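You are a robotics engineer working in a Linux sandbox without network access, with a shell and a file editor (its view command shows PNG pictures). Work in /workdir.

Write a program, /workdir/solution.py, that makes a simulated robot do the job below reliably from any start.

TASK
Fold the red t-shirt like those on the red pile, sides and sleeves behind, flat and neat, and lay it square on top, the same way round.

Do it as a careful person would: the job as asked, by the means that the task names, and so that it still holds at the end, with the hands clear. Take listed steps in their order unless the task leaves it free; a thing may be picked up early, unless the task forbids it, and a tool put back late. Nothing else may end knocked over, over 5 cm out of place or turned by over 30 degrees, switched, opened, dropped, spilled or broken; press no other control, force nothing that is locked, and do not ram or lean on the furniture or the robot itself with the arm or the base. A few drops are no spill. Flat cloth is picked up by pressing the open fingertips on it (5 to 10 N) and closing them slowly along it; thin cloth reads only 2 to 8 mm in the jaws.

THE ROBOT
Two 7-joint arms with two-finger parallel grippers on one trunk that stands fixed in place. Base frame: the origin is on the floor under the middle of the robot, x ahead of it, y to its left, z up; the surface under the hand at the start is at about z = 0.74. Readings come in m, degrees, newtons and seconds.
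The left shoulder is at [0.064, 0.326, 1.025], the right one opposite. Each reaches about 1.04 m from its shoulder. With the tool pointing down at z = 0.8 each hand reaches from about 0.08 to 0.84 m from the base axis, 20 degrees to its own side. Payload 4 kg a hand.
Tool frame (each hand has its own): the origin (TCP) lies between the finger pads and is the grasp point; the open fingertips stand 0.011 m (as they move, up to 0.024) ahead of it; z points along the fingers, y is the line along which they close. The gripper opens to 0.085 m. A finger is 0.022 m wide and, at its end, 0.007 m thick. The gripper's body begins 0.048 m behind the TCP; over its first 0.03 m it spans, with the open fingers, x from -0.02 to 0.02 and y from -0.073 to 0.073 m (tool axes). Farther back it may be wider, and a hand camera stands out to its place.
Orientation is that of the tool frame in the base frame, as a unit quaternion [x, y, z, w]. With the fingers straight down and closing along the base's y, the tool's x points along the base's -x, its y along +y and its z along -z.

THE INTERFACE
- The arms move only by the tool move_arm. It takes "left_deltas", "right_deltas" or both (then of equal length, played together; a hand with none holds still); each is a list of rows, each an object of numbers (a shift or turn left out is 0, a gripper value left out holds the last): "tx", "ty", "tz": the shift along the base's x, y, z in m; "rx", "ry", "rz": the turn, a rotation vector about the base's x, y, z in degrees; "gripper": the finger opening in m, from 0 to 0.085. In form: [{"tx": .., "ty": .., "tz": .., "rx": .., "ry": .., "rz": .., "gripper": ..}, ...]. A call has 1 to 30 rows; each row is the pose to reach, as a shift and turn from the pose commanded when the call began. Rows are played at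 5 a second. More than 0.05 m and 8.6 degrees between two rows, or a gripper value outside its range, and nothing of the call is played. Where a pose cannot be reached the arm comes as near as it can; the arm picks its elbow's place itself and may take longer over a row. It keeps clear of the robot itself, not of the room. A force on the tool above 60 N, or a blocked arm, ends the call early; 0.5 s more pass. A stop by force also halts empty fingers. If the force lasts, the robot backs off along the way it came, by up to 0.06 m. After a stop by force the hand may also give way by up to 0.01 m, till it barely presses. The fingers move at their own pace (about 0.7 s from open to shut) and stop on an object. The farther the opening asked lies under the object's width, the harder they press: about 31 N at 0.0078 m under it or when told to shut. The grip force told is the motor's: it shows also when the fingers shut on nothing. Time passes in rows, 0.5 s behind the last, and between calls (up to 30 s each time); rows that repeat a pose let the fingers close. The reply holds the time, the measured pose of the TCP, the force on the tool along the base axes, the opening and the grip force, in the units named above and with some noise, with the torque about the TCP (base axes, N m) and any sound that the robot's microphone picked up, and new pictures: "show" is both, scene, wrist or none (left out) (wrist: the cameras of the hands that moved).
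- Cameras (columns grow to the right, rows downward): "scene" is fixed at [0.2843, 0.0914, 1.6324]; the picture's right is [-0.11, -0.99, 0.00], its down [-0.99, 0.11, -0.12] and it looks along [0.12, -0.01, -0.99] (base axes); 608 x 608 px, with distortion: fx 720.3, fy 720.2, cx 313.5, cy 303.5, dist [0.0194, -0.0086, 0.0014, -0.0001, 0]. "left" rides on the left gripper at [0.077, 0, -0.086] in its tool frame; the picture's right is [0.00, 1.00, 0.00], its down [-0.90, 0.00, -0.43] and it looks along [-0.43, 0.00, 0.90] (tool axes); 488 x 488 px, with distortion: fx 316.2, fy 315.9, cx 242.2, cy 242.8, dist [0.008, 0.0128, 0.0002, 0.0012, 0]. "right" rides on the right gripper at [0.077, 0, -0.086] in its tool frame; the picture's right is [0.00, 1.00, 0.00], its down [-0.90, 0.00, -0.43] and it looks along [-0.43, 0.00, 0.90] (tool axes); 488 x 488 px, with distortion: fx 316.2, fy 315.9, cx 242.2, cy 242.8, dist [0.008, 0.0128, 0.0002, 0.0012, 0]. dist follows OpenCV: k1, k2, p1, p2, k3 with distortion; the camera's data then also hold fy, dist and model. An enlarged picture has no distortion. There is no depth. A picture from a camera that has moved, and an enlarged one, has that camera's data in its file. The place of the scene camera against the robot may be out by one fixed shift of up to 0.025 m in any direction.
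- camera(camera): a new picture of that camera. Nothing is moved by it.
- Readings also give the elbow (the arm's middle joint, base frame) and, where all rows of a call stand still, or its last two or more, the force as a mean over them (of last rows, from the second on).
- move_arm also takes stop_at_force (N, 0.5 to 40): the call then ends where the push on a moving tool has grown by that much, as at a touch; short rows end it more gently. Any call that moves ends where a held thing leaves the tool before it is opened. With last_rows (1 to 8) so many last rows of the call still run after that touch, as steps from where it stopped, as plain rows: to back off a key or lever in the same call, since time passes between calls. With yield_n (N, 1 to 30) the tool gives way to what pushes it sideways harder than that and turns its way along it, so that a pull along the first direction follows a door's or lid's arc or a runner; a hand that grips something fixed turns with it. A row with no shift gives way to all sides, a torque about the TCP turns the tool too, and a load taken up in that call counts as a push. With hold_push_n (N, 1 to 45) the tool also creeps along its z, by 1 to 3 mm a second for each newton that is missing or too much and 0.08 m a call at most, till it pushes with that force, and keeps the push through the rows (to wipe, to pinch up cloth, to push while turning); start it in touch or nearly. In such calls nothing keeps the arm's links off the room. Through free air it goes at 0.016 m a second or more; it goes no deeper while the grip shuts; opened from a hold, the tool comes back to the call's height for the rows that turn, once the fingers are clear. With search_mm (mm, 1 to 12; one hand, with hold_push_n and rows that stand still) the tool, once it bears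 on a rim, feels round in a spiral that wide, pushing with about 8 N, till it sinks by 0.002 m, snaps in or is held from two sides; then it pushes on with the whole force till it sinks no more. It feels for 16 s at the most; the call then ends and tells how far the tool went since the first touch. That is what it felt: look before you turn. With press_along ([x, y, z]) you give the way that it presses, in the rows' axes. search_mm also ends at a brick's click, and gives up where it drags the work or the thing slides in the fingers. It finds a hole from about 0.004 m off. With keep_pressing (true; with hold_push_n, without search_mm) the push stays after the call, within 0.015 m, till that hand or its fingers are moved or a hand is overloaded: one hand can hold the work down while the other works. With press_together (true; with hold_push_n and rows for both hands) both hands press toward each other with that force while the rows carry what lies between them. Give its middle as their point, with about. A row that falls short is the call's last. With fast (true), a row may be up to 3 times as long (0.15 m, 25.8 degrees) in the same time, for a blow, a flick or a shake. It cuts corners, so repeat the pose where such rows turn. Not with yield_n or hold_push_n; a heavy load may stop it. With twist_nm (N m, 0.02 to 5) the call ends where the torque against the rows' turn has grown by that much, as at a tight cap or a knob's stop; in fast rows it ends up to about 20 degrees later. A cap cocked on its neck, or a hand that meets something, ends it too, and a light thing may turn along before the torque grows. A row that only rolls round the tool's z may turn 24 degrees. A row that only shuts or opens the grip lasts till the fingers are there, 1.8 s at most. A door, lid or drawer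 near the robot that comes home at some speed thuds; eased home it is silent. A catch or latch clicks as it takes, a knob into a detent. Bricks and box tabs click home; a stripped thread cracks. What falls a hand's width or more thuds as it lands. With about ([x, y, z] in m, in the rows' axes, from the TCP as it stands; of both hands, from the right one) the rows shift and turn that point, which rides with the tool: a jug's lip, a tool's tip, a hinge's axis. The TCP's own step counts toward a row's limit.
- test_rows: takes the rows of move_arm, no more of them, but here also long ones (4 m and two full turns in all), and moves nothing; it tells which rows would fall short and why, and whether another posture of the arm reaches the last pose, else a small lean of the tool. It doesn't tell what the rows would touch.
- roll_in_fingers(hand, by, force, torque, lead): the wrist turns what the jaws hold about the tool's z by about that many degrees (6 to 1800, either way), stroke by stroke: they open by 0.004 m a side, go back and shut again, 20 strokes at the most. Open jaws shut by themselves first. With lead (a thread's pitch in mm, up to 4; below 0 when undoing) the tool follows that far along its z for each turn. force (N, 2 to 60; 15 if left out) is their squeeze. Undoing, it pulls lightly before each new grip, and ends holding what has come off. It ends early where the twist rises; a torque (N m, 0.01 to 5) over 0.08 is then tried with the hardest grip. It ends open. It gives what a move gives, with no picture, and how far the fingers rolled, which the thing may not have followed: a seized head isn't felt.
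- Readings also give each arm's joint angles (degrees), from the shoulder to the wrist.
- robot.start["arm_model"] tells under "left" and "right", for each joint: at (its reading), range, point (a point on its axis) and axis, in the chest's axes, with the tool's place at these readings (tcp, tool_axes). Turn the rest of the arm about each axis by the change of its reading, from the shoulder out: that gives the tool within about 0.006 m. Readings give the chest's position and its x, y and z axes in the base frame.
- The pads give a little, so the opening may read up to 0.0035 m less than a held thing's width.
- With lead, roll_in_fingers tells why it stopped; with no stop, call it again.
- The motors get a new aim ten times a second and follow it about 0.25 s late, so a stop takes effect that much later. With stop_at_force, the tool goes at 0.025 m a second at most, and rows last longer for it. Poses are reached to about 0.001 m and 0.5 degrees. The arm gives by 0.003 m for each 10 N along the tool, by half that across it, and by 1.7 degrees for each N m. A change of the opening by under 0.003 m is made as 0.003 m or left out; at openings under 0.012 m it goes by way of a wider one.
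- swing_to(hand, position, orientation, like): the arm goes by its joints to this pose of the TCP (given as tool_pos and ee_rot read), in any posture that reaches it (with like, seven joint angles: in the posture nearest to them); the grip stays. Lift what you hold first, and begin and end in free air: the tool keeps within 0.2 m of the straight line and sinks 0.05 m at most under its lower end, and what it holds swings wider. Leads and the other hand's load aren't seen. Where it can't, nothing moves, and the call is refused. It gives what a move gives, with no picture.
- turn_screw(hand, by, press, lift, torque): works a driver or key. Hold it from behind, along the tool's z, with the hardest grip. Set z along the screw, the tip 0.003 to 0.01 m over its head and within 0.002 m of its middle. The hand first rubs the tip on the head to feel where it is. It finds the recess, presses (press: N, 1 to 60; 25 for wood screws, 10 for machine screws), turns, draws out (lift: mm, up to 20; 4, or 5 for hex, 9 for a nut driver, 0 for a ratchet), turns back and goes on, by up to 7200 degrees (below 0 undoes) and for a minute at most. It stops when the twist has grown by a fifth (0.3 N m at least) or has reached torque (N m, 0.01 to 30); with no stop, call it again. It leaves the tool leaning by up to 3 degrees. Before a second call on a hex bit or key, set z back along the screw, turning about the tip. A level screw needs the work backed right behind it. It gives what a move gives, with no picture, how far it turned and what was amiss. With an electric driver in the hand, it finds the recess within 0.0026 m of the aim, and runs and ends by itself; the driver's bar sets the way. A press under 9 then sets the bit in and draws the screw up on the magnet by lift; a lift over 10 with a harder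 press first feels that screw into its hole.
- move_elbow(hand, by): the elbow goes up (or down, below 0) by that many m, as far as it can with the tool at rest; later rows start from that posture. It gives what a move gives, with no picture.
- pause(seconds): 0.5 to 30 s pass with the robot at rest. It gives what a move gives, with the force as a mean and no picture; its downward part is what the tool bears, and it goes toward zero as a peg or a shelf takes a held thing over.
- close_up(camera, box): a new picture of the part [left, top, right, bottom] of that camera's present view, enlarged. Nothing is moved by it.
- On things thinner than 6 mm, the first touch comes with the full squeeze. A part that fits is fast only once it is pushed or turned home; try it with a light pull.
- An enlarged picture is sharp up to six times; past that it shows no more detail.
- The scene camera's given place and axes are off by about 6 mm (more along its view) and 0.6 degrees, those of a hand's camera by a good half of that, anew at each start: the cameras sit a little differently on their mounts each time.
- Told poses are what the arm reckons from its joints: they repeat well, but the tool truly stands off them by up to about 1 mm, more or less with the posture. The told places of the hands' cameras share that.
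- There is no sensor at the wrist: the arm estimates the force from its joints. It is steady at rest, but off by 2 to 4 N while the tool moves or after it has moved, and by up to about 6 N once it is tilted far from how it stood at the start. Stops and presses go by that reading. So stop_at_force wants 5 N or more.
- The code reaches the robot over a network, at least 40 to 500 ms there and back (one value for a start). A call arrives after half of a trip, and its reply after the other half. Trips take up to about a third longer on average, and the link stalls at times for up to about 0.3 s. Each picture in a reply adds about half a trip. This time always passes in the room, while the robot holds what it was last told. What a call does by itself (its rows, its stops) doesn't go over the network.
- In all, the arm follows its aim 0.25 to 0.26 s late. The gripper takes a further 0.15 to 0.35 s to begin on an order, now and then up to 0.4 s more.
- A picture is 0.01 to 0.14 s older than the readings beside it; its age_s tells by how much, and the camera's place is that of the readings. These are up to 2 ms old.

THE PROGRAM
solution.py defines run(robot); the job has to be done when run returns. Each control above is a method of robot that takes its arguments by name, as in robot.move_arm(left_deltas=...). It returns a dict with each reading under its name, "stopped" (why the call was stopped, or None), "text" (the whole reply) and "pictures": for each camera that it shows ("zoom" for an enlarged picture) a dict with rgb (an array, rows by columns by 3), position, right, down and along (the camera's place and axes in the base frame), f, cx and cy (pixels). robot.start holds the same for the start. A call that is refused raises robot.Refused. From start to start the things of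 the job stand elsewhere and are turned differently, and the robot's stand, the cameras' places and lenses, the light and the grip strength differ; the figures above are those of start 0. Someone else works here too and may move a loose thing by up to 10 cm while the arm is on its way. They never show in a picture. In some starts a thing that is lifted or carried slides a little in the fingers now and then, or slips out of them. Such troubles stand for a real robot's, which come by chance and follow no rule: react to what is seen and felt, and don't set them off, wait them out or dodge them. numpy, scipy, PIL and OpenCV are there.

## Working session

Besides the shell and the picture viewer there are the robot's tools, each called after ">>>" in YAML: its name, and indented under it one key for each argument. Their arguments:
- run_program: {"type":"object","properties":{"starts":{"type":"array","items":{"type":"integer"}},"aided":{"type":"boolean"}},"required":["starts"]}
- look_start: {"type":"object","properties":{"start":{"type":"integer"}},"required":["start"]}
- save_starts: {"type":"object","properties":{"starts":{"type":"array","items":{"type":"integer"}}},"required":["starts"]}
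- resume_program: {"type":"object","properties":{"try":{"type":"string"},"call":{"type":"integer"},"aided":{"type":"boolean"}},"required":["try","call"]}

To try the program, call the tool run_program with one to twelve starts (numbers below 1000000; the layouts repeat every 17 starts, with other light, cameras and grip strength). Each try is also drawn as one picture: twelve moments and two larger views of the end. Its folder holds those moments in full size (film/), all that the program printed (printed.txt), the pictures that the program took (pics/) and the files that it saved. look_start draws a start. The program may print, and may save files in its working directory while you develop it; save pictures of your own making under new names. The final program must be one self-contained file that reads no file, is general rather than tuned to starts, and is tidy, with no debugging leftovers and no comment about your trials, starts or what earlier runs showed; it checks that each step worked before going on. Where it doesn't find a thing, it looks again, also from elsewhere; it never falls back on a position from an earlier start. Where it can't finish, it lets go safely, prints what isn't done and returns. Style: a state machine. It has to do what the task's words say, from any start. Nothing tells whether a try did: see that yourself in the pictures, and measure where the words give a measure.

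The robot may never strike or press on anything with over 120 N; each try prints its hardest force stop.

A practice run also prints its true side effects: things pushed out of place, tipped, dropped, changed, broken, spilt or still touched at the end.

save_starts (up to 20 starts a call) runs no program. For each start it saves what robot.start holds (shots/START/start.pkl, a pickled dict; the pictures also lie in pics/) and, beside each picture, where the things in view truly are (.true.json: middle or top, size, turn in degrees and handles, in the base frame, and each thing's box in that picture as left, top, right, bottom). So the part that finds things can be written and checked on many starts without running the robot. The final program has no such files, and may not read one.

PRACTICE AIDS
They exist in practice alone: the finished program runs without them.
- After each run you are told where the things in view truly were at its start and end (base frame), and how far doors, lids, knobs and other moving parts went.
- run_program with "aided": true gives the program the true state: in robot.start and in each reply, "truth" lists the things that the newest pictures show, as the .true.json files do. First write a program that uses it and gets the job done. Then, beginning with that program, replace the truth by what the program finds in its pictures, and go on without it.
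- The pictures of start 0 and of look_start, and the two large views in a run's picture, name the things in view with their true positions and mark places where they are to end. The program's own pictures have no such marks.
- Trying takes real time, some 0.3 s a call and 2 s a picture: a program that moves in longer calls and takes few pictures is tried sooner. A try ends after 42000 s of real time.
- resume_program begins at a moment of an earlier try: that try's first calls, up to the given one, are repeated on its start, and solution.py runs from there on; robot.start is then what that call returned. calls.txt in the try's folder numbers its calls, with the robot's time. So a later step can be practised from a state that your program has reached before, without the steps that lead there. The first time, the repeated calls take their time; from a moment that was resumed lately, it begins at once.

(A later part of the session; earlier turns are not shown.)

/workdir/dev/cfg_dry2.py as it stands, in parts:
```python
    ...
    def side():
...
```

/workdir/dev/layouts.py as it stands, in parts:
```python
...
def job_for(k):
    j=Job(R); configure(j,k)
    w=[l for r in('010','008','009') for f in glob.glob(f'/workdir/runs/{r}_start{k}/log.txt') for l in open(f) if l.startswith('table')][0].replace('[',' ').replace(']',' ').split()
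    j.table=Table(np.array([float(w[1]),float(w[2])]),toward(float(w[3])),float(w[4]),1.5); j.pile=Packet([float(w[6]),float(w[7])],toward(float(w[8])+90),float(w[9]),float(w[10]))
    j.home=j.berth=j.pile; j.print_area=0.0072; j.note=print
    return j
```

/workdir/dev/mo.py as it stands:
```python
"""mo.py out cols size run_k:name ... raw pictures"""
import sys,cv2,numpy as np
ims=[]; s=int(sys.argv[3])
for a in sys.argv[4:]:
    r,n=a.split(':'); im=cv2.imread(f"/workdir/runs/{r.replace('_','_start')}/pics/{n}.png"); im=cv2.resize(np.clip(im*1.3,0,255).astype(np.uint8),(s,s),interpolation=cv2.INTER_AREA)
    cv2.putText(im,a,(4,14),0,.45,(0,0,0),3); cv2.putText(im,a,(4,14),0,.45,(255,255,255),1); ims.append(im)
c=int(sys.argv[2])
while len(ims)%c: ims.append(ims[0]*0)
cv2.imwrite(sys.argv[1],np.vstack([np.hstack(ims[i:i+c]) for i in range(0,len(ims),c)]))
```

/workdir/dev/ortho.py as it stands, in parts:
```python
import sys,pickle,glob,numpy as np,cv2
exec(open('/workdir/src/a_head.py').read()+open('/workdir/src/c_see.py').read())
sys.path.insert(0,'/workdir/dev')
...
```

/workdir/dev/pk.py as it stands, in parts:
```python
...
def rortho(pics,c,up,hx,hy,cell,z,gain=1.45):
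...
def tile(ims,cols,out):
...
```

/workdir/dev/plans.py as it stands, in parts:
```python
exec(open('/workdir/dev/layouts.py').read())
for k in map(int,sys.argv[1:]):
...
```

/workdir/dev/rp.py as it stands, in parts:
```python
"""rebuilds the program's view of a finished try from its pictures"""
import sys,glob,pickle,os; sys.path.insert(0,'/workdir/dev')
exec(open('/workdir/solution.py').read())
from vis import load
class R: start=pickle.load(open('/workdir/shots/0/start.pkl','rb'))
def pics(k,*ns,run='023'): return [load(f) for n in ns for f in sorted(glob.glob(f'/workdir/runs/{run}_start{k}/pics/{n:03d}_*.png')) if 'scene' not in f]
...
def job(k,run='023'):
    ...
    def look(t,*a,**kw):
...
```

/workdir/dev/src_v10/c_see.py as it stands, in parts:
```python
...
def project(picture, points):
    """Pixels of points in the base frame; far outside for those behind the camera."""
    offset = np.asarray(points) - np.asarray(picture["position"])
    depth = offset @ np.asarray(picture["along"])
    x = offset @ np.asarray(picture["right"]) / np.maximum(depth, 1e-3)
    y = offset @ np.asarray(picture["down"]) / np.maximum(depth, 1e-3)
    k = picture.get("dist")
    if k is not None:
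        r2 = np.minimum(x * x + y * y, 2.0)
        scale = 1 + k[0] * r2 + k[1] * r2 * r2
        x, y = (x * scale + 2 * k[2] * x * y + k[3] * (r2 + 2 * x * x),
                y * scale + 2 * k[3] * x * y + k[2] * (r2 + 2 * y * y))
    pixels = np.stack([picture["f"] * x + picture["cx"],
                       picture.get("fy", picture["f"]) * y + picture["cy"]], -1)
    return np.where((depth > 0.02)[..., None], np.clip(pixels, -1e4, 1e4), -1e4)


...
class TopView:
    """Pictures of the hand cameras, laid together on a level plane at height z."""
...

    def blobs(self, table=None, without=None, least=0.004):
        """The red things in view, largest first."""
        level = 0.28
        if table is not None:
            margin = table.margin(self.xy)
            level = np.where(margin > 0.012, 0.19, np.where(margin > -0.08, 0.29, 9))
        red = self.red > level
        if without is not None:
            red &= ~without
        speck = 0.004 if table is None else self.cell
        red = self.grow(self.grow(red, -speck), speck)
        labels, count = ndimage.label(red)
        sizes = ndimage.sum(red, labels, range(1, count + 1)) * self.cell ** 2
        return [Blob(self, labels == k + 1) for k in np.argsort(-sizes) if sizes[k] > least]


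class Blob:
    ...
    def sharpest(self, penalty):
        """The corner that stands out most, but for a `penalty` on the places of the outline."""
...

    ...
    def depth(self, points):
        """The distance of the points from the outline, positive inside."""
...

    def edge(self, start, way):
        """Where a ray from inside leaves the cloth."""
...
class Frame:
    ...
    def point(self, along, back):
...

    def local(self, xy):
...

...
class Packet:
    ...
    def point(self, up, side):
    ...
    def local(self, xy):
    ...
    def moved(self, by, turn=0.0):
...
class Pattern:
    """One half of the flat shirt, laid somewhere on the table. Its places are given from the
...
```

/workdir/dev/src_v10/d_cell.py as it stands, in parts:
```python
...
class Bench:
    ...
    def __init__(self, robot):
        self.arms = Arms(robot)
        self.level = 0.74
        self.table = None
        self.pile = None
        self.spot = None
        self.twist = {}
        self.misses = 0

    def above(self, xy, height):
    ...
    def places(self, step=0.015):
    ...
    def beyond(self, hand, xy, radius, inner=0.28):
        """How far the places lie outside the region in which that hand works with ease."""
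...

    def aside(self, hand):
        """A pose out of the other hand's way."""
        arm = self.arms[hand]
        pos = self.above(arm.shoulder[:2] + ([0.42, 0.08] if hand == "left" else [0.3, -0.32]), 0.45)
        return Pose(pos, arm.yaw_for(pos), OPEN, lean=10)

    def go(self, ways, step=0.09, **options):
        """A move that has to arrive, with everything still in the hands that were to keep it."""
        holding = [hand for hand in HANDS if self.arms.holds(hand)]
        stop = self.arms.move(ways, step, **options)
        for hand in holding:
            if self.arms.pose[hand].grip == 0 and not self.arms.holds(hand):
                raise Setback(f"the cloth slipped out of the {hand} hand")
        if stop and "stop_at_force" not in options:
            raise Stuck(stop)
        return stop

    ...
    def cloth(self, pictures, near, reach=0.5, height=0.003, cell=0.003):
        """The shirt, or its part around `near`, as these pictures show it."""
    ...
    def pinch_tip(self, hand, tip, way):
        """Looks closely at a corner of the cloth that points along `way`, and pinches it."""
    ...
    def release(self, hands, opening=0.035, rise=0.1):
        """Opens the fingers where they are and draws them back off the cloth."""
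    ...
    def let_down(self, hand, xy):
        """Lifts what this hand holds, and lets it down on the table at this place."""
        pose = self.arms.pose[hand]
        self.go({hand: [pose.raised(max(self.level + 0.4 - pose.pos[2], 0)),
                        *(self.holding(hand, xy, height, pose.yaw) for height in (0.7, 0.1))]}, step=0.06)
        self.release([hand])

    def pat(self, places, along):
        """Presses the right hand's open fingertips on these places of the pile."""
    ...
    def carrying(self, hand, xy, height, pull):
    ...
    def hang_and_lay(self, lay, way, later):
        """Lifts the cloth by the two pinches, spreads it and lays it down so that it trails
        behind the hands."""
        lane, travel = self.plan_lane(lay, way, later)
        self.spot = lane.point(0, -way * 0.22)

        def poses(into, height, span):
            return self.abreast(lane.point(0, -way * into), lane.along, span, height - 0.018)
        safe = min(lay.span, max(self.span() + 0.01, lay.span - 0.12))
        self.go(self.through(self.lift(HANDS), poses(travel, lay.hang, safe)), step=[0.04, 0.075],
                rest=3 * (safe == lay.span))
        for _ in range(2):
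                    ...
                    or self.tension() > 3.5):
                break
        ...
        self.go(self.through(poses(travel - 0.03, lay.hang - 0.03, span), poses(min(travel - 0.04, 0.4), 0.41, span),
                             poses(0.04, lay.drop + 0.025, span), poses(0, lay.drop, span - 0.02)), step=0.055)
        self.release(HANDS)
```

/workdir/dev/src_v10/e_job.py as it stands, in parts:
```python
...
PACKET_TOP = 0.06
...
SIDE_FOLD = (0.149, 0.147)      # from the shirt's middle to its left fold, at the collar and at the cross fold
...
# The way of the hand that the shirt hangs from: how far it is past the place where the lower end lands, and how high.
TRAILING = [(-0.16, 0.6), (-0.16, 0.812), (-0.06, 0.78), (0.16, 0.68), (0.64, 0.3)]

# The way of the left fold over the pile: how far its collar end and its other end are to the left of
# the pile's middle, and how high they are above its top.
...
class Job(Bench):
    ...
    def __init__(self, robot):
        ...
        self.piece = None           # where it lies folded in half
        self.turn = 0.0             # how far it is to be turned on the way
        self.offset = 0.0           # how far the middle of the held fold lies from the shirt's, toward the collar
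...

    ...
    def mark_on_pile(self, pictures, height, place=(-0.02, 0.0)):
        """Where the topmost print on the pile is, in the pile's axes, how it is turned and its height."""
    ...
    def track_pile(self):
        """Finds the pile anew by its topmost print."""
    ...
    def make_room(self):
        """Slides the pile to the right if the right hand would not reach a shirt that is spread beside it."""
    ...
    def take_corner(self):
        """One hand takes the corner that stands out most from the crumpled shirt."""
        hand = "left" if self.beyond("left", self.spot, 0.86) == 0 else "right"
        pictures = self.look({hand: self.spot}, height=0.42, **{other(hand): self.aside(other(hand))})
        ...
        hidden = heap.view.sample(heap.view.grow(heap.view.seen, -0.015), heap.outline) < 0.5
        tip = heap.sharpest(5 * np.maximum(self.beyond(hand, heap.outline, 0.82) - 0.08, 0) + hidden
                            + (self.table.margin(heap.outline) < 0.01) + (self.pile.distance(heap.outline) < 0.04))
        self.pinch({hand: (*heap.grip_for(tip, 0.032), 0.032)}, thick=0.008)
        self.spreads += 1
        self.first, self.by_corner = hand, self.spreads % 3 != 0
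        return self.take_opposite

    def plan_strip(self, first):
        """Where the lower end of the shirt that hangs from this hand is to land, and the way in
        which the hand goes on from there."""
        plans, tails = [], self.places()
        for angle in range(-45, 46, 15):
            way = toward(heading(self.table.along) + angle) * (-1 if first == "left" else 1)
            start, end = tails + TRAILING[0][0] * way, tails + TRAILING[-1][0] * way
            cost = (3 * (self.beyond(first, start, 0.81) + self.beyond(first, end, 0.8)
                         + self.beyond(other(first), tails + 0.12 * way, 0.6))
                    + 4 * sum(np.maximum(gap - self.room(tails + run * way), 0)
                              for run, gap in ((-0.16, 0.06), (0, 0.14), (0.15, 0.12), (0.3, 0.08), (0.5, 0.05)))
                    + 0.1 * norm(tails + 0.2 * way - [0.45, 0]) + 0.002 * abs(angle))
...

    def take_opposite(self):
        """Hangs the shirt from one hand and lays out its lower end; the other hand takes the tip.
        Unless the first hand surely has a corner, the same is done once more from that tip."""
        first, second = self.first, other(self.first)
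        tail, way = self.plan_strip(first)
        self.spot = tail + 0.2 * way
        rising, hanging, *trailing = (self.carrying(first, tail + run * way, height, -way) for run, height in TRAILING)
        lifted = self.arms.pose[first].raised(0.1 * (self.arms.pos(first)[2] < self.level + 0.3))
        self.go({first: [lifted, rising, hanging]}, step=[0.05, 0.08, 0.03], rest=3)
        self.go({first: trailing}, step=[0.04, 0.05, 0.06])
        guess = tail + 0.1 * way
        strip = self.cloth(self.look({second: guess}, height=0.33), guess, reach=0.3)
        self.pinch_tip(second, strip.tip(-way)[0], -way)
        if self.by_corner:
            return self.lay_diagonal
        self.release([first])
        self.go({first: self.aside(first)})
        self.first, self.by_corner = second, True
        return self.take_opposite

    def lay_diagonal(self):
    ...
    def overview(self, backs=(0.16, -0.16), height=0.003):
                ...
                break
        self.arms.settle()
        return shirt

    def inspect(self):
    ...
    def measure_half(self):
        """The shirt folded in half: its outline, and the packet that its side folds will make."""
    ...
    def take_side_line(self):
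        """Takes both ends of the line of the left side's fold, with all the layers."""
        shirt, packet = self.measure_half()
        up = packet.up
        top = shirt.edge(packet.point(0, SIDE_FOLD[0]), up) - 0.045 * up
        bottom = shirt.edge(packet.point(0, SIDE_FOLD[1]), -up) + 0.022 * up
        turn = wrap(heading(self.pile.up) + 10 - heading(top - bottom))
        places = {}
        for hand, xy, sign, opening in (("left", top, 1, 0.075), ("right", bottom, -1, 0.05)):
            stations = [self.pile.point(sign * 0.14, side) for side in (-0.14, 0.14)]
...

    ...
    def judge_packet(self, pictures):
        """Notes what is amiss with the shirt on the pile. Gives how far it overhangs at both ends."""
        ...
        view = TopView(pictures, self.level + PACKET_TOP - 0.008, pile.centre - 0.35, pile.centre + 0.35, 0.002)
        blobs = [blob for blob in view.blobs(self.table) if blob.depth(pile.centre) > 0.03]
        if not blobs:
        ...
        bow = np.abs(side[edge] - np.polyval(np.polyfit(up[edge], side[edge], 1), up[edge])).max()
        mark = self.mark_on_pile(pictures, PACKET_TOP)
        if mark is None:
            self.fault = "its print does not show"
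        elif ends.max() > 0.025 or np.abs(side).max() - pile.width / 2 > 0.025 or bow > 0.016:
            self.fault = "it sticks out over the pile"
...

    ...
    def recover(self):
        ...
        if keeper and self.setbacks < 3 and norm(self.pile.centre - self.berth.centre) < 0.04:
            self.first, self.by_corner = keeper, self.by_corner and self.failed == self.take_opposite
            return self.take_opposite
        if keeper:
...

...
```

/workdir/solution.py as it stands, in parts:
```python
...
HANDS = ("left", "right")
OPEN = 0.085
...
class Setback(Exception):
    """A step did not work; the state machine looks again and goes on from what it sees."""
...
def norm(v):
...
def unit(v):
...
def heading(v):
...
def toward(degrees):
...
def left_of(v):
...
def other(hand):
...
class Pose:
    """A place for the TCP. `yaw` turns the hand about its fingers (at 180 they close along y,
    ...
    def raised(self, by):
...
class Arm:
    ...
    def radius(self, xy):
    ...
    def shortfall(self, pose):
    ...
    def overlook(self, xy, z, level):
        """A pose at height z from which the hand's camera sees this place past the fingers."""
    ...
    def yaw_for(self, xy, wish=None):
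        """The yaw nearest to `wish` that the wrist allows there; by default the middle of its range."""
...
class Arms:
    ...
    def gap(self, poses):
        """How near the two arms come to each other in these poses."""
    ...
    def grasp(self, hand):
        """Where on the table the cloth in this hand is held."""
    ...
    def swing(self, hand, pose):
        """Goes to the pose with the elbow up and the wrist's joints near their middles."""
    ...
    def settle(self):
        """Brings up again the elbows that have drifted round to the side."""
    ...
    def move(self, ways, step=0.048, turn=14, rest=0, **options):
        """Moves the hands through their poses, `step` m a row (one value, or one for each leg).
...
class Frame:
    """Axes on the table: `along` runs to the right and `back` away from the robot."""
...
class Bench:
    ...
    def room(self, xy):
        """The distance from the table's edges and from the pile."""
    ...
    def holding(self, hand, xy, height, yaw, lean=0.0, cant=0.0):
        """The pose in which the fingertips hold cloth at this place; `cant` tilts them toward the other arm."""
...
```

View /workdir/o.png

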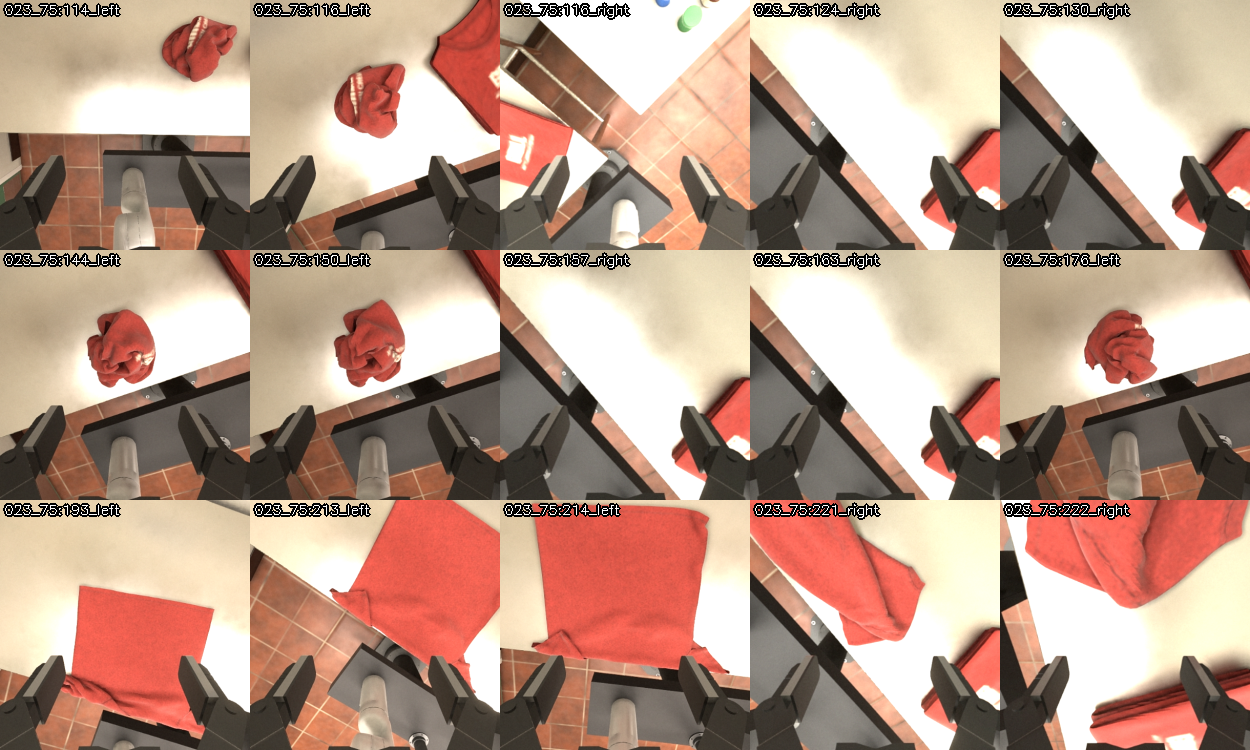

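```bash
cd /workdir; cat > dev/sub.py <<'E'
def sub(f,*pairs):
    s=open(f).read()
    for a,b in pairs:
        assert s.count(a)==1,(f,a,s.count(a))
        s=s.replace(a,b)
    open(f,'w').write(s)
E
python3 - <<'E'
exec(open('/workdir/dev/sub.py').read())
sub('src/c_see.py',
('''    def blobs(self, table=None, without=None, least=0.004):
        """The red things in view, largest first."""
        level = 0.28
        if table is not None:
            margin = table.margin(self.xy)
            level = np.where(margin > 0.012, 0.19, np.where(margin > -0.08, 0.29, 9))
''','''    def blobs(self, table=None, without=None, least=0.004, rim=0.012):
        """The red things in view, largest first. From the table's `rim` outward, where the floor
        may show, they have to be redder."""
        level = 0.28
        if table is not None:
            margin = table.margin(self.xy)
            inside = np.minimum(margin, table.length - table.local(self.xy)[0]) > rim
            level = np.where(inside, 0.19, np.where(margin > -0.08, 0.29, 9))
'''))
sub('src/d_cell.py',
('''        self.twist = {}
''','''        self.twist = {}
        self.let_go = np.zeros((0, 2))
'''),
('''    def aside(self, hand):
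        """A pose out of the other hand's way."""
        arm = self.arms[hand]
        pos = self.above(arm.shoulder[:2] + ([0.42, 0.08] if hand == "left" else [0.3, -0.32]), 0.45)
        return Pose(pos, arm.yaw_for(pos), OPEN, lean=10)
''','''    def aside(self, hand, wide=False):
        """A pose out of the other hand's way; `wide` takes the left hand as far out as the table goes."""
        arm = self.arms[hand]
        xy = arm.shoulder[:2] + ([0.42, 0.08] if hand == "left" else [0.3, -0.32])
        if wide and hand == "left":
            xy = xy + np.clip(self.table.local(xy)[0] + 0.1, 0, 0.33) * np.array([-0.4, 1])
        return Pose(self.above(xy, 0.45), arm.yaw_for(xy), OPEN, lean=10)
'''),
('''step=0.055)
        self.release(HANDS)
''','''step=0.055)
        self.let_go = np.array([self.arms.grasp(hand) for hand in HANDS])
        self.release(HANDS)
'''))
sub('src/e_job.py',
('''TRAILING = [(-0.16, 0.6), (-0.16, 0.812), (-0.06, 0.78), (0.16, 0.68), (0.64, 0.3)]
''','''TRAILING = [(-0.16, 0.6), (-0.16, 0.812), (-0.06, 0.78), (0.16, 0.68), (0.64, 0.3)]
SHORT = 0.64                    # the share of that way for a shirt that is not held by a corner
'''),
('''        self.turn = 0.0 ''','''        self.side_line = None       # the middle of that piece and the ends of its left fold, as last pinched
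        self.turn = 0.0 '''),
('''        """One hand takes the corner that stands out most from the crumpled shirt."""
''','''        """One hand takes the corner that stands out most from the crumpled shirt, but none by which it
        has just been laid down in vain."""
'''),
('''        tip = heap.sharpest(5 * np.maximum(self.beyond(hand, heap.outline, 0.82) - 0.08, 0) + hidden
''','''        tried = (norm(heap.outline[:, None] - self.let_go) < 0.14).any(1)
        tip = heap.sharpest(5 * np.maximum(self.beyond(hand, heap.outline, 0.82) - 0.08, 0) + hidden + 0.5 * tried
'''),
('''        self.spreads += 1
''','''        self.spreads, self.let_go = self.spreads + 1, self.let_go[:0]
'''),
('''        plans, tails = [], self.places()
''','''        plans, tails = [], self.places()
        parked = self.aside(other(first), wide=True).pos[:2]
'''),
('''                         + self.beyond(other(first), tails + 0.12 * way, 0.6))
''','''                         + self.beyond(other(first), tails + 0.12 * way, 0.6)
                         + 2 * np.maximum(0.3 - norm(start - parked), 0))
'''),
('''    def take_opposite(self):
        """Hangs the shirt from one hand and lays out its lower end; the other hand takes the tip.
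        Unless the first hand surely has a corner, the same is done once more from that tip."""
        first, second = self.first, other(self.first)
        tail, way = self.plan_strip(first)
        self.spot = tail + 0.2 * way
        rising, hanging, *trailing = (self.carrying(first, tail + run * way, height, -way) for run, height in TRAILING)
        lifted = self.arms.pose[first].raised(0.1 * (self.arms.pos(first)[2] < self.level + 0.3))
        self.go({first: [lifted, rising, hanging]}, step=[0.05, 0.08, 0.03], rest=3)
        self.go({first: trailing}, step=[0.04, 0.05, 0.06])
        guess = tail + 0.1 * way
        strip = self.cloth(self.look({second: guess}, height=0.33), guess, reach=0.3)
        self.pinch_tip(second, strip.tip(-way)[0], -way)
        if self.by_corner:
            return self.lay_diagonal
        self.release([first])
        self.go({first: self.aside(first)})
        self.first, self.by_corner = second, True
        return self.take_opposite
''','''    def trail(self, tail, way, share):
        """Lays out the lower end of the hanging shirt. Gives its tip, or None if it ends too far on."""
        first, second = self.first, other(self.first)
        parked = self.aside(second, wide=True)
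        if norm(self.arms.pos(second) - parked.pos) > 0.05:
            self.go({second: parked})
        rising, hanging, *trailing = (self.carrying(first, tail + share * run * way, share * height, -way)
                                      for run, height in TRAILING)
        lifted = self.arms.pose[first].raised(0.1 * (self.arms.pos(first)[2] < self.level + 0.3))
        self.go({first: [lifted, rising, hanging]}, step=[0.05, 0.08, 0.03], rest=3)
        self.go({first: trailing}, step=[0.04, 0.05, 0.06])
        guess = tail + (0.1 - 0.3 * (1 - share)) * way
        pictures = self.look({second: guess}, height=0.33)
        try:
            tip = self.cloth(pictures, guess, reach=0.3).tip(-way)[0]
        except Setback:
            return None
        return tip if (tip - tail) @ way < 0.25 else None

    def take_opposite(self):
        """Hangs the shirt from one hand and lays out its lower end; the other hand takes the tip.
        Unless the first hand surely has a corner, the same is done once more from that tip."""
        first, second = self.first, other(self.first)
        tail, way = self.plan_strip(first)
        self.spot = tail + 0.2 * way
        tip = self.trail(tail, way, 1)
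        if tip is None:
            self.by_corner = False
            tip = self.trail(tail, way, SHORT)
        if tip is None:
            raise Setback("the shirt's lower end is not in view")
        self.pinch_tip(second, tip, -way)
        if self.by_corner:
            return self.lay_diagonal
        self.release([first])
        self.first, self.by_corner = second, True
        return self.take_opposite
'''),
('''        """Takes both ends of the line of the left side's fold, with all the layers."""
        shirt, packet = self.measure_half()
        up = packet.up
        top = shirt.edge(packet.point(0, SIDE_FOLD[0]), up) - 0.045 * up
        bottom = shirt.edge(packet.point(0, SIDE_FOLD[1]), -up) + 0.022 * up
''','''        """Takes both ends of the line of the left side's fold, with all the layers. A pinch that got too
        few of them has raised that line as a ridge, so the next one takes the same ridge."""
        shirt, packet = self.measure_half()
        up = packet.up
        if self.misses and norm(packet.centre - self.side_line[0]) < 0.05:
            top, bottom, openings = self.side_line[1] - 0.015 * up, self.side_line[2], (0.05, 0.035)
        else:
            top = shirt.edge(packet.point(0, SIDE_FOLD[0]), up) - 0.045 * up
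            bottom = shirt.edge(packet.point(0, SIDE_FOLD[1]), -up) + 0.022 * up
            openings = 0.075, 0.05
        self.side_line = packet.centre, top, bottom
'''),
('''(("left", top, 1, 0.075), ("right", bottom, -1, 0.05)):''','''zip(HANDS, (top, bottom), (1, -1), openings):'''),
('''view.blobs(self.table) if blob.depth(pile.centre) > 0.03]''','''view.blobs(self.table, rim=0.04) if blob.depth(pile.centre) > 0.03]'''),
('''        mark = self.mark_on_pile(pictures, PACKET_TOP)
        if mark is None:
            self.fault = "its print does not show"
''','''        collar = side[np.argmax(np.where(side < -0.03, up + 0.15 * side, -1))] + Pattern.NECK[0]
        mark = self.mark_on_pile(pictures, PACKET_TOP)
        if mark is None:
            self.fault = "its print does not show"
        elif abs(collar) > 0.028:
            self.fault = "its collar is not in the middle"
'''),
('''                self.release([hand])
                arms.swing(hand, self.aside(hand))
''','''                self.release([hand])
                self.park(hand)
'''),
('''            self.first, self.by_corner = keeper, self.by_corner and self.failed == self.take_opposite
''','''            arms.settle()
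            self.first, self.by_corner = keeper, self.by_corner and self.failed == self.take_opposite
'''),
)
sub('src/d_cell.py',
('''    def go(self, ways, step=0.09, **options):''','''    def park(self, hand):
        """Takes the hand aside in a fresh posture, or straight if there is no room to swing."""
        try:
            self.arms.swing(hand, self.aside(hand))
        except Stuck:
            self.arms.move({hand: self.aside(hand, wide=self.table is not None)}, 0.09)

    def go(self, ways, step=0.09, **options):'''))
E
cat src/[a-f]*.py > /workdir/dev/next.py; sed -i 's#/workdir/solution.py#/workdir/dev/next.py#' dev/rp.py
cat > /tmp/d.py <<'E'
import sys; sys.path.insert(0,'/workdir/dev')
from hm import rortho,tile
exec(open('/workdir/dev/rp.py').read())
src=open('/workdir/dev/next.py').read().replace("        mark = self.mark_on_pile(pictures, PACKET_TOP)\n        if mark is None:\n            self.fault","        self.dbg=collar\n        mark = self.mark_on_pile(pictures, PACKET_TOP)\n        if mark is None:\n            self.fault"); exec(src)
for k in (63,64,65,67,68,69,70,71,72,73,74,75):
    j=job(k); allns=list(j.ns); out=f'{k} len {j.table.length:.2f} pile {j.pile.width:.3f} {j.pile.length:.3f}'
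    lone=[n for n in allns if len(pics(k,n))==1 and n>45]
    prs=[n for n in allns if len(pics(k,n))==2 and n<lone[0]]
    # the pile as last tracked before the side line
    for n in reversed(prs[-8:]):
        p=pics(k,n)[1:]
        if p[0]['position'][2]<1.33 and pics(k,n)[0]['position'][1]>0.3 and abs(pics(k,n)[0]['position'][1]-0.41)<0.03 and abs(pics(k,n)[0]['position'][0]-0.55)<0.06:
            b=TopView(p,0.779,(0.1,-1.1),(1.1,0.3),0.002).blobs(j.table)
            guess=min([x.mark(x.print_points[np.argmin(x.print_points[:,1])]) for x in b if x.print_area>0.003],key=lambda m:m[0][1])[0]
            j.pile=j.pile.moved(guess-j.pile.point(*j.pile_mark[0])); j.look=lambda *a,**kw:p; j.track_pile(); break
    else: out+=' NOPILE'
    if k in (69,75):
        j2=None
    strip=[n for n in allns if len(pics(k,n))==1 and n<45][0]
    keep=j.pile; j.pile=j.berth if k not in(69,75) else j.berth.moved([0,-0.255]); tail,way=j.plan_strip('left'); g=tail+0.1*way
    tip=j.cloth(pics(k,strip),g,reach=0.3).tip(-way)[0]; out+=f' tip run {(tip-tail)@way:.2f}'; j.pile=keep
    after=[n for n in allns if n>=lone[0]][:3 if k==71 else 2]
    for n in after:
        try: e=j.judge_packet(pics(k,n)[-1:]); out+=f' | {n} {e.round(3)} collar {j.dbg:.3f} {j.fault}'
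        except Setback as s: out+=f' | {n} {s}'
    print(out)
E
OMP_NUM_THREADS=1 python3 /tmp/d.py
```

```text
63 len 1.37 pile 0.269 0.351 tip run 0.00 | 81 [0.013 0.007] collar -0.005 None | 97 [0.015 0.004] collar -0.004 None
64 len 1.27 pile 0.271 0.352 tip run -0.01 | 82 [0.014 0.   ] collar -0.001 None | 99 [0.016 0.   ] collar 0.001 None
65 len 1.38 pile 0.273 0.355 tip run -0.02 | 79 [0.016 0.002] collar -0.001 None | 97 [0.016 0.001] collar -0.001 None
67 len 1.49 pile 0.269 0.350 tip run -0.01 | 78 [0.019 0.008] collar 0.002 None | 95 [0.021 0.01 ] collar 0.006 None
68 len 1.51 pile 0.274 0.358 tip run -0.03 | 78 [0.016 0.   ] collar 0.000 None | 95 [0.018 0.   ] collar 0.002 None
69 len 1.49 pile 0.272 0.354 tip run 0.00 | 80 [0.024 0.007] collar 0.003 None | 97 [0.025 0.003] collar 0.001 None
70 len 1.46 pile 0.272 0.355 tip run -0.12 | 87 [0.011 0.006] collar 0.002 None | 103 [0.01  0.004] collar 0.005 None
71 len 1.47 pile 0.269 0.351 tip run -0.01 | 88 [0.014 0.009] collar -0.023 it does not lie square on the pile | 98 [0.011 0.011] collar -0.035 its collar is not in the middle | 115 [0.009 0.009] collar -0.035 its collar is not in the middle
72 len 1.46 pile 0.272 0.353 tip run -0.10 | 84 [0.021 0.   ] collar 0.011 None | 102 [0.019 0.   ] collar 0.013 None
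73 len 1.50 pile 0.274 0.358 tip run -0.05 | 76 [0.004 0.006] collar -0.011 None | 95 [0.006 0.004] collar -0.011 None
74 len 1.49 pile 0.272 0.355 tip run -0.03 | 81 [0.022 0.   ] collar 0.008 None | 98 [0.023 0.   ] collar 0.010 None
75 len 1.50 pile 0.269 0.352 tip run -0.05 | 79 the pile is not in view | 95 the pile is not in view
```

```bash
cd /workdir; python3 - <<'E'
exec(open('/workdir/dev/sub.py').read())
sub('src/e_job.py',
("elif ends.max() > 0.025 or","elif np.any(ends > [0.03, 0.025]) or"),
('''        if tip is None:
            self.by_corner = False
            tip = self.trail(tail, way, SHORT)
''','''        if tip is None or (tip - tail) @ way > 0.12:
            self.by_corner = False
        if tip is None:
            tip = self.trail(tail, way, SHORT)
'''))
E
cat src/[a-f]*.py > /workdir/dev/next.py; awk 'length>120{print NR": "length}' dev/next.py
cat > /tmp/e.py <<'E'
import sys; sys.path.insert(0,'/workdir/dev')
from hm import rortho,tile
exec(open('/workdir/dev/rp.py').read())
j=job(75); j.pile=j.pile.moved([0,-0.27]); j.look=lambda t,*a,**kw: pics(75,13)[1:]; j.track_pile()
for n in (79,95): print(j.judge_packet(pics(75,n)[-1:]),j.fault)
j=job(71); j.pile=j.pile.moved([-0.005,0.045]); j.piece=Frame(np.array([0.38,0.08]),toward(25)); j.spot=np.array([0.55,0.13]); j.arms.settle=lambda:0
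got=[]
class Done(Exception): pass
def pinch(places,**kw): got.append(places); raise Done
j.pinch=pinch; ims=[]
for m,ns in enumerate(([66,67],[75,76])):
    q=list(ns); j.look=lambda *a,**kw: pics(71,q.pop(0)); j.misses=m
    try: j.take_side_line()
    except Done: pass
    print({h:(p[0].round(3),p[2]) for h,p in got[-1].items()},j.side_line[0])
    im,px=rortho(pics(71,*ns),np.array([0.56,0.2]),toward(25),0.24,0.26,0.001,0.75)
    for p in got[-1].values():
        w=left_of(unit(p[1]))*p[2]/2; cv2.line(im,px(p[0]-w),px(p[0]+w),(0,255,0),2)
    ims.append(im)
tile(ims,2,'/workdir/o.png')
exec(open('/workdir/dev/layouts.py').read().replace('/workdir/solution.py','/workdir/dev/next.py'))
for k in range(17):
    if k==15: continue
    j=job_for(k); j.slide_pile=lambda goal,j=j: setattr(j,'pile',j.pile.moved(goal-j.pile.centre)); j.spot=j.table.point(0.5,0.25); j.make_room(); out=f'{k:2}'
    for first in HANDS:
        tail,way=j.plan_strip(first); a=j.arms[first]; pk=j.aside(other(first),wide=True)
        ps=[j.holding(first,tail+s*r*way,s*h,None) for s in (1,SHORT) for r,h in TRAILING]
        out+=f' | {first} tail {tail.round(2)} {heading(way):4.0f} r0 {a.radius(ps[1].pos):.2f} short {max(a.shortfall(p) for p in ps):.3f} gap {min(j.arms.gap({first:p,other(first):pk}) for p in ps):.2f} room {j.room(tail):.2f} r2 {j.arms[other(first)].radius(tail):.2f}'
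    print(out,pk.pos[:2].round(2))
E
OMP_NUM_THREADS=1 python3 /tmp/e.py
```

```text
[0.00631906 0.        ] None
[0.00781301 0.        ] None
{'left': (array([0.637, 0.304]), 0.075), 'right': (array([0.408, 0.198]), 0.05)} [0.61728322 0.1314319 ]
{'left': (array([0.624, 0.298]), 0.05), 'right': (array([0.408, 0.198]), 0.035)} [0.60891127 0.15559166]Traceback (most recent call last):
  File "/tmp/e.py", line 24, in <module>
    j=job_for(k); j.slide_pile=lambda goal,j=j: setattr(j,'pile',j.pile.moved(goal-j.pile.centre)); j.spot=j.table.point(0.5,0.25); j.make_room(); out=f'{k:2}'
  File "<string>", line 5, in job_for
NameError: name 'configure' is not defined
```

View /workdir/o.png

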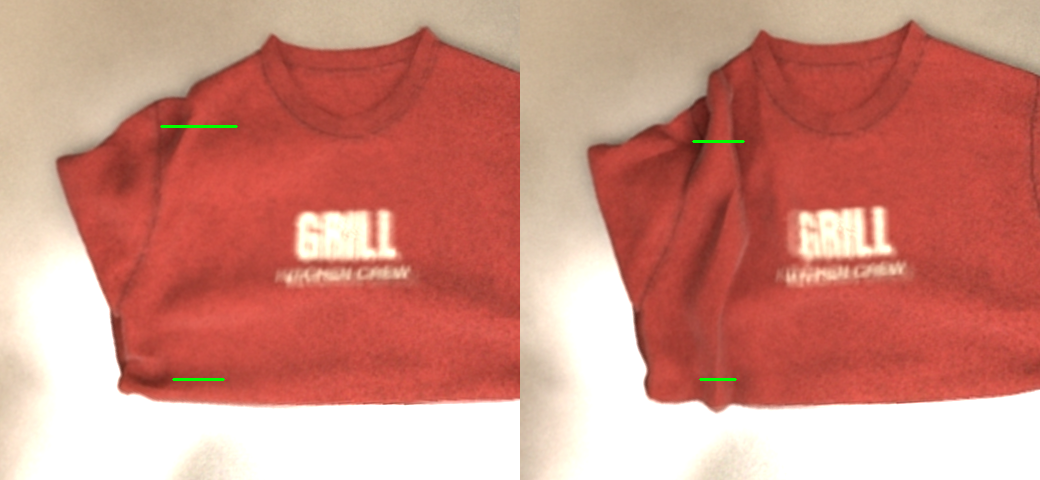

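```bash
cd /workdir; sed -i 's/j=Job(R); configure(j,k)/j=Job(R)/' dev/layouts.py; sed -i 's#/workdir/solution.py#/workdir/dev/next.py#' dev/layouts.py; cat > /tmp/e.py <<'E'
exec(open('/workdir/dev/layouts.py').read())
for k in range(17):
    if k==15: continue
    j=job_for(k); j.slide_pile=lambda goal,j=j: setattr(j,'pile',j.pile.moved(goal-j.pile.centre)); j.spot=j.table.point(0.5,0.25); j.make_room(); out=f'{k:2}'
    for first in HANDS:
        tail,way=j.plan_strip(first); a=j.arms[first]; pk=j.aside(other(first),wide=True)
        ps=[j.holding(first,tail+s*r*way,s*h,None) for s in (1,SHORT) for r,h in TRAILING]
        lk=j.arms[other(first)].overlook(tail-0.008*way,1.07,0.74)
        out+=f' | {first[0]} {tail.round(2)} {heading(way):4.0f} r0 {a.radius(ps[1].pos):.2f} sf {max(a.shortfall(p) for p in ps):.3f} gap {min(j.arms.gap({first:p,other(first):pk}) for p in ps):.2f} lk {j.arms.gap({first:ps[-1],other(first):lk}):.2f} room {j.room(tail):.2f}'
    print(out,pk.pos[:2].round(2))
E
OMP_NUM_THREADS=1 python3 /tmp/e.py; python3 dev/mo.py o.png 4 300 023_70:005_left 023_72:005_left 023_75:005_left 023_64:005_left 023_69:005_left 023_74:005_left 023_65:005_left 023_73:005_left
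```

```text
 0 | l [ 0.45 -0.03]   90 r0 0.63 sf 0.000 gap 0.38 lk 0.39 room 0.23 | r [0.46 0.12] -105 r0 0.73 sf 0.000 gap 0.39 lk 0.40 room 0.26 [0.35 0.74]
 1 | l [ 0.51 -0.13]   90 r0 0.75 sf 0.000 gap 0.36 lk 0.40 room 0.15 | r [0.51 0.18]  -90 r0 0.79 sf 0.000 gap 0.36 lk 0.41 room 0.15 [0.35 0.74]
 2 | l [ 0.54 -0.23]   60 r0 0.79 sf 0.000 gap 0.28 lk 0.39 room 0.28 | r [ 0.39 -0.05]  -90 r0 0.53 sf 0.000 gap 0.28 lk 0.39 room 0.14 [0.48 0.41]
 3 | l [ 0.45 -0.02]   90 r0 0.62 sf 0.000 gap 0.39 lk 0.39 room 0.23 | r [0.36 0.22]  -60 r0 0.71 sf 0.000 gap 0.17 lk 0.39 room 0.15 [0.37 0.7 ]
 4 | l [ 0.35 -0.2 ]   60 r0 0.68 sf 0.000 gap 0.17 lk 0.38 room 0.15 | r [ 0.35 -0.02]  -90 r0 0.54 sf 0.000 gap 0.24 lk 0.39 room 0.15 [0.48 0.41]
 5 | l [0.39 0.08]  105 r0 0.53 sf 0.000 gap 0.45 lk 0.39 room 0.18 | r [0.48 0.19]  -60 r0 0.72 sf 0.000 gap 0.29 lk 0.39 room 0.27 [0.35 0.74]
 6 | l [ 0.46 -0.03]   90 r0 0.63 sf 0.000 gap 0.39 lk 0.39 room 0.14 | r [0.49 0.17] -105 r0 0.78 sf 0.000 gap 0.39 lk 0.40 room 0.18 [0.35 0.74]
 7 | l [0.4  0.04]   90 r0 0.55 sf 0.000 gap 0.40 lk 0.39 room 0.15 | r [0.48 0.25]  -60 r0 0.78 sf 0.000 gap 0.25 lk 0.39 room 0.22 [0.35 0.74]
 8 | l [ 0.45 -0.02]   90 r0 0.62 sf 0.000 gap 0.39 lk 0.39 room 0.20 | r [0.48 0.16] -105 r0 0.78 sf 0.000 gap 0.35 lk 0.40 room 0.22 [0.38 0.65]
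 9 | l [ 0.45 -0.16]   90 r0 0.74 sf 0.000 gap 0.30 lk 0.40 room 0.20 | r [0.45 0.2 ]  -90 r0 0.77 sf 0.000 gap 0.28 lk 0.41 room 0.20 [0.38 0.66]
10 | l [ 0.51 -0.18]   90 r0 0.79 sf 0.000 gap 0.33 lk 0.41 room 0.15 | r [0.52 0.1 ]  -90 r0 0.73 sf 0.000 gap 0.32 lk 0.40 room 0.16 [0.43 0.55]
11 | l [0.34 0.07]   75 r0 0.47 sf 0.000 gap 0.35 lk 0.36 room 0.13 | r [0.48 0.19]  -60 r0 0.72 sf 0.000 gap 0.29 lk 0.39 room 0.27 [0.35 0.74]
12 | l [ 0.45 -0.09]   90 r0 0.68 sf 0.000 gap 0.35 lk 0.40 room 0.22 | r [0.45 0.15]  -60 r0 0.67 sf 0.000 gap 0.24 lk 0.38 room 0.24 [0.41 0.59]
13 | l [ 0.44 -0.2 ]   90 r0 0.77 sf 0.000 gap 0.28 lk 0.41 room 0.22 | r [0.41 0.01] -106 r0 0.62 sf 0.000 gap 0.32 lk 0.40 room 0.20 [0.44 0.5 ]
14 | l [ 0.45 -0.15]   90 r0 0.74 sf 0.000 gap 0.31 lk 0.40 room 0.15 | r [0.5  0.16] -105 r0 0.79 sf 0.000 gap 0.32 lk 0.40 room 0.20 [0.41 0.59]
16 | l [ 0.5  -0.06]   90 r0 0.69 sf 0.000 gap 0.40 lk 0.40 room 0.15 | r [0.54 0.14] -105 r0 0.79 sf 0.000 gap 0.43 lk 0.40 room 0.18 [0.35 0.74]
```

View /workdir/o.png

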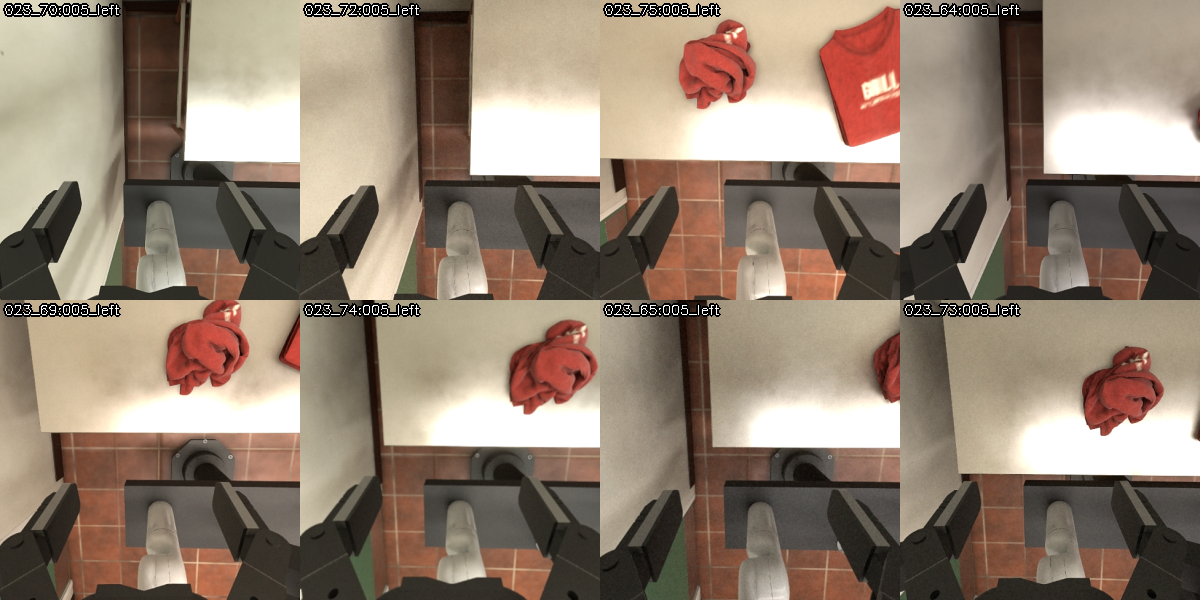

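```bash
cd /workdir; python3 - <<'E'
exec(open('/workdir/dev/sub.py').read())
sub('src/d_cell.py',("np.clip(self.table.local(xy)[0] + 0.1, 0, 0.33)","np.clip(self.table.local(xy)[0], 0, 0.33)"))
sub('src/e_job.py',
('''        parked = self.aside(other(first), wide=True).pos[:2]
''','''        parked = self.aside("left", wide=True).pos[:2]
'''),
("+ 2 * np.maximum(0.3 - norm(start - parked), 0))","+ 2 * (first == \"right\") * np.maximum(0.3 - norm(start - parked), 0))"))
E
cat src/[a-f]*.py > /workdir/dev/next.py; OMP_NUM_THREADS=1 python3 /tmp/e.py; sed -n '/    def recover/,/    def step/p' src/e_job.py
```

```text
 0 | l [ 0.45 -0.03]   90 r0 0.63 sf 0.000 gap 0.38 lk 0.39 room 0.23 | r [0.46 0.12] -105 r0 0.73 sf 0.000 gap 0.38 lk 0.40 room 0.26 [0.37 0.69]
 1 | l [ 0.51 -0.13]   90 r0 0.75 sf 0.000 gap 0.36 lk 0.40 room 0.15 | r [0.51 0.18]  -90 r0 0.79 sf 0.000 gap 0.36 lk 0.41 room 0.15 [0.35 0.74]
 2 | l [ 0.41 -0.25]   60 r0 0.75 sf 0.000 gap 0.18 lk 0.39 room 0.15 | r [ 0.39 -0.05]  -90 r0 0.53 sf 0.000 gap 0.28 lk 0.39 room 0.14 [0.48 0.41]
 3 | l [ 0.45 -0.02]   90 r0 0.62 sf 0.000 gap 0.39 lk 0.39 room 0.23 | r [0.54 0.16]  -60 r0 0.73 sf 0.000 gap 0.29 lk 0.38 room 0.33 [0.41 0.6 ]
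 4 | l [ 0.37 -0.26]   90 r0 0.79 sf 0.000 gap 0.19 lk 0.40 room 0.16 | r [ 0.35 -0.02]  -90 r0 0.54 sf 0.000 gap 0.24 lk 0.39 room 0.15 [0.48 0.41]
 5 | l [0.39 0.08]  105 r0 0.53 sf 0.000 gap 0.45 lk 0.39 room 0.18 | r [0.48 0.19]  -60 r0 0.72 sf 0.000 gap 0.28 lk 0.39 room 0.27 [0.37 0.7 ]
 6 | l [ 0.46 -0.03]   90 r0 0.63 sf 0.000 gap 0.39 lk 0.39 room 0.14 | r [0.49 0.17] -105 r0 0.78 sf 0.000 gap 0.38 lk 0.40 room 0.18 [0.36 0.72]
 7 | l [0.4  0.04]   90 r0 0.55 sf 0.000 gap 0.40 lk 0.39 room 0.15 | r [0.48 0.25]  -60 r0 0.78 sf 0.000 gap 0.25 lk 0.39 room 0.22 [0.35 0.74]
 8 | l [ 0.45 -0.02]   90 r0 0.62 sf 0.000 gap 0.39 lk 0.39 room 0.20 | r [0.43 0.1 ] -105 r0 0.70 sf 0.000 gap 0.30 lk 0.40 room 0.18 [0.42 0.55]
 9 | l [ 0.45 -0.16]   90 r0 0.74 sf 0.000 gap 0.30 lk 0.40 room 0.20 | r [0.57 0.14]  -90 r0 0.79 sf 0.000 gap 0.32 lk 0.40 room 0.32 [0.42 0.56]
10 | l [ 0.51 -0.18]   90 r0 0.79 sf 0.000 gap 0.33 lk 0.41 room 0.15 | r [0.54 0.01] -105 r0 0.70 sf 0.000 gap 0.32 lk 0.41 room 0.18 [0.47 0.45]
11 | l [0.34 0.07]   75 r0 0.47 sf 0.000 gap 0.35 lk 0.36 room 0.13 | r [0.48 0.19]  -60 r0 0.72 sf 0.000 gap 0.28 lk 0.39 room 0.27 [0.37 0.7 ]
12 | l [ 0.45 -0.09]   90 r0 0.68 sf 0.000 gap 0.35 lk 0.40 room 0.22 | r [0.46 0.06]  -60 r0 0.60 sf 0.000 gap 0.26 lk 0.36 room 0.26 [0.45 0.49]
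13 | l [ 0.44 -0.2 ]   90 r0 0.77 sf 0.000 gap 0.28 lk 0.41 room 0.22 | r [ 0.4  -0.05] -106 r0 0.56 sf 0.000 gap 0.30 lk 0.40 room 0.18 [0.48 0.41]
14 | l [ 0.45 -0.15]   90 r0 0.74 sf 0.000 gap 0.31 lk 0.40 room 0.15 | r [ 0.47 -0.  ] -105 r0 0.64 sf 0.000 gap 0.35 lk 0.40 room 0.16 [0.45 0.49]
16 | l [ 0.5  -0.06]   90 r0 0.69 sf 0.000 gap 0.40 lk 0.40 room 0.15 | r [0.54 0.14] -105 r0 0.79 sf 0.000 gap 0.40 lk 0.40 room 0.18 [0.38 0.65]
    def recover(self):
        """Frees the hands after a setback and finds the shirt anew. A hand that still holds it goes
        on with it, if there is room."""
        arms = self.arms
        again = {self.survey: self.survey, self.make_room: self.make_room, self.smooth: self.check_pile,
                 self.check_pile: self.check_pile, self.return_pile: self.return_pile}.get(self.failed)
        keeper = next((hand for hand in HANDS if arms.holds(hand) and not again), None)
        for hand in HANDS:
            if hand != keeper:
                self.release([hand])
                self.park(hand)
        if again:
            return again
        if keeper and self.setbacks < 3 and norm(self.pile.centre - self.berth.centre) < 0.04:
            arms.settle()
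            self.first, self.by_corner = keeper, self.by_corner and self.failed == self.take_opposite
            return self.take_opposite
        if keeper:
            self.let_down(keeper, self.spot)
        self.slide_pile(self.berth.centre)
        self.spot = self.cloth(self.scan(), self.spot, reach=0.9, cell=0.004).centre
        return self.take_corner if keeper or self.failed == self.inspect else self.inspect

    def step(self, state):
```

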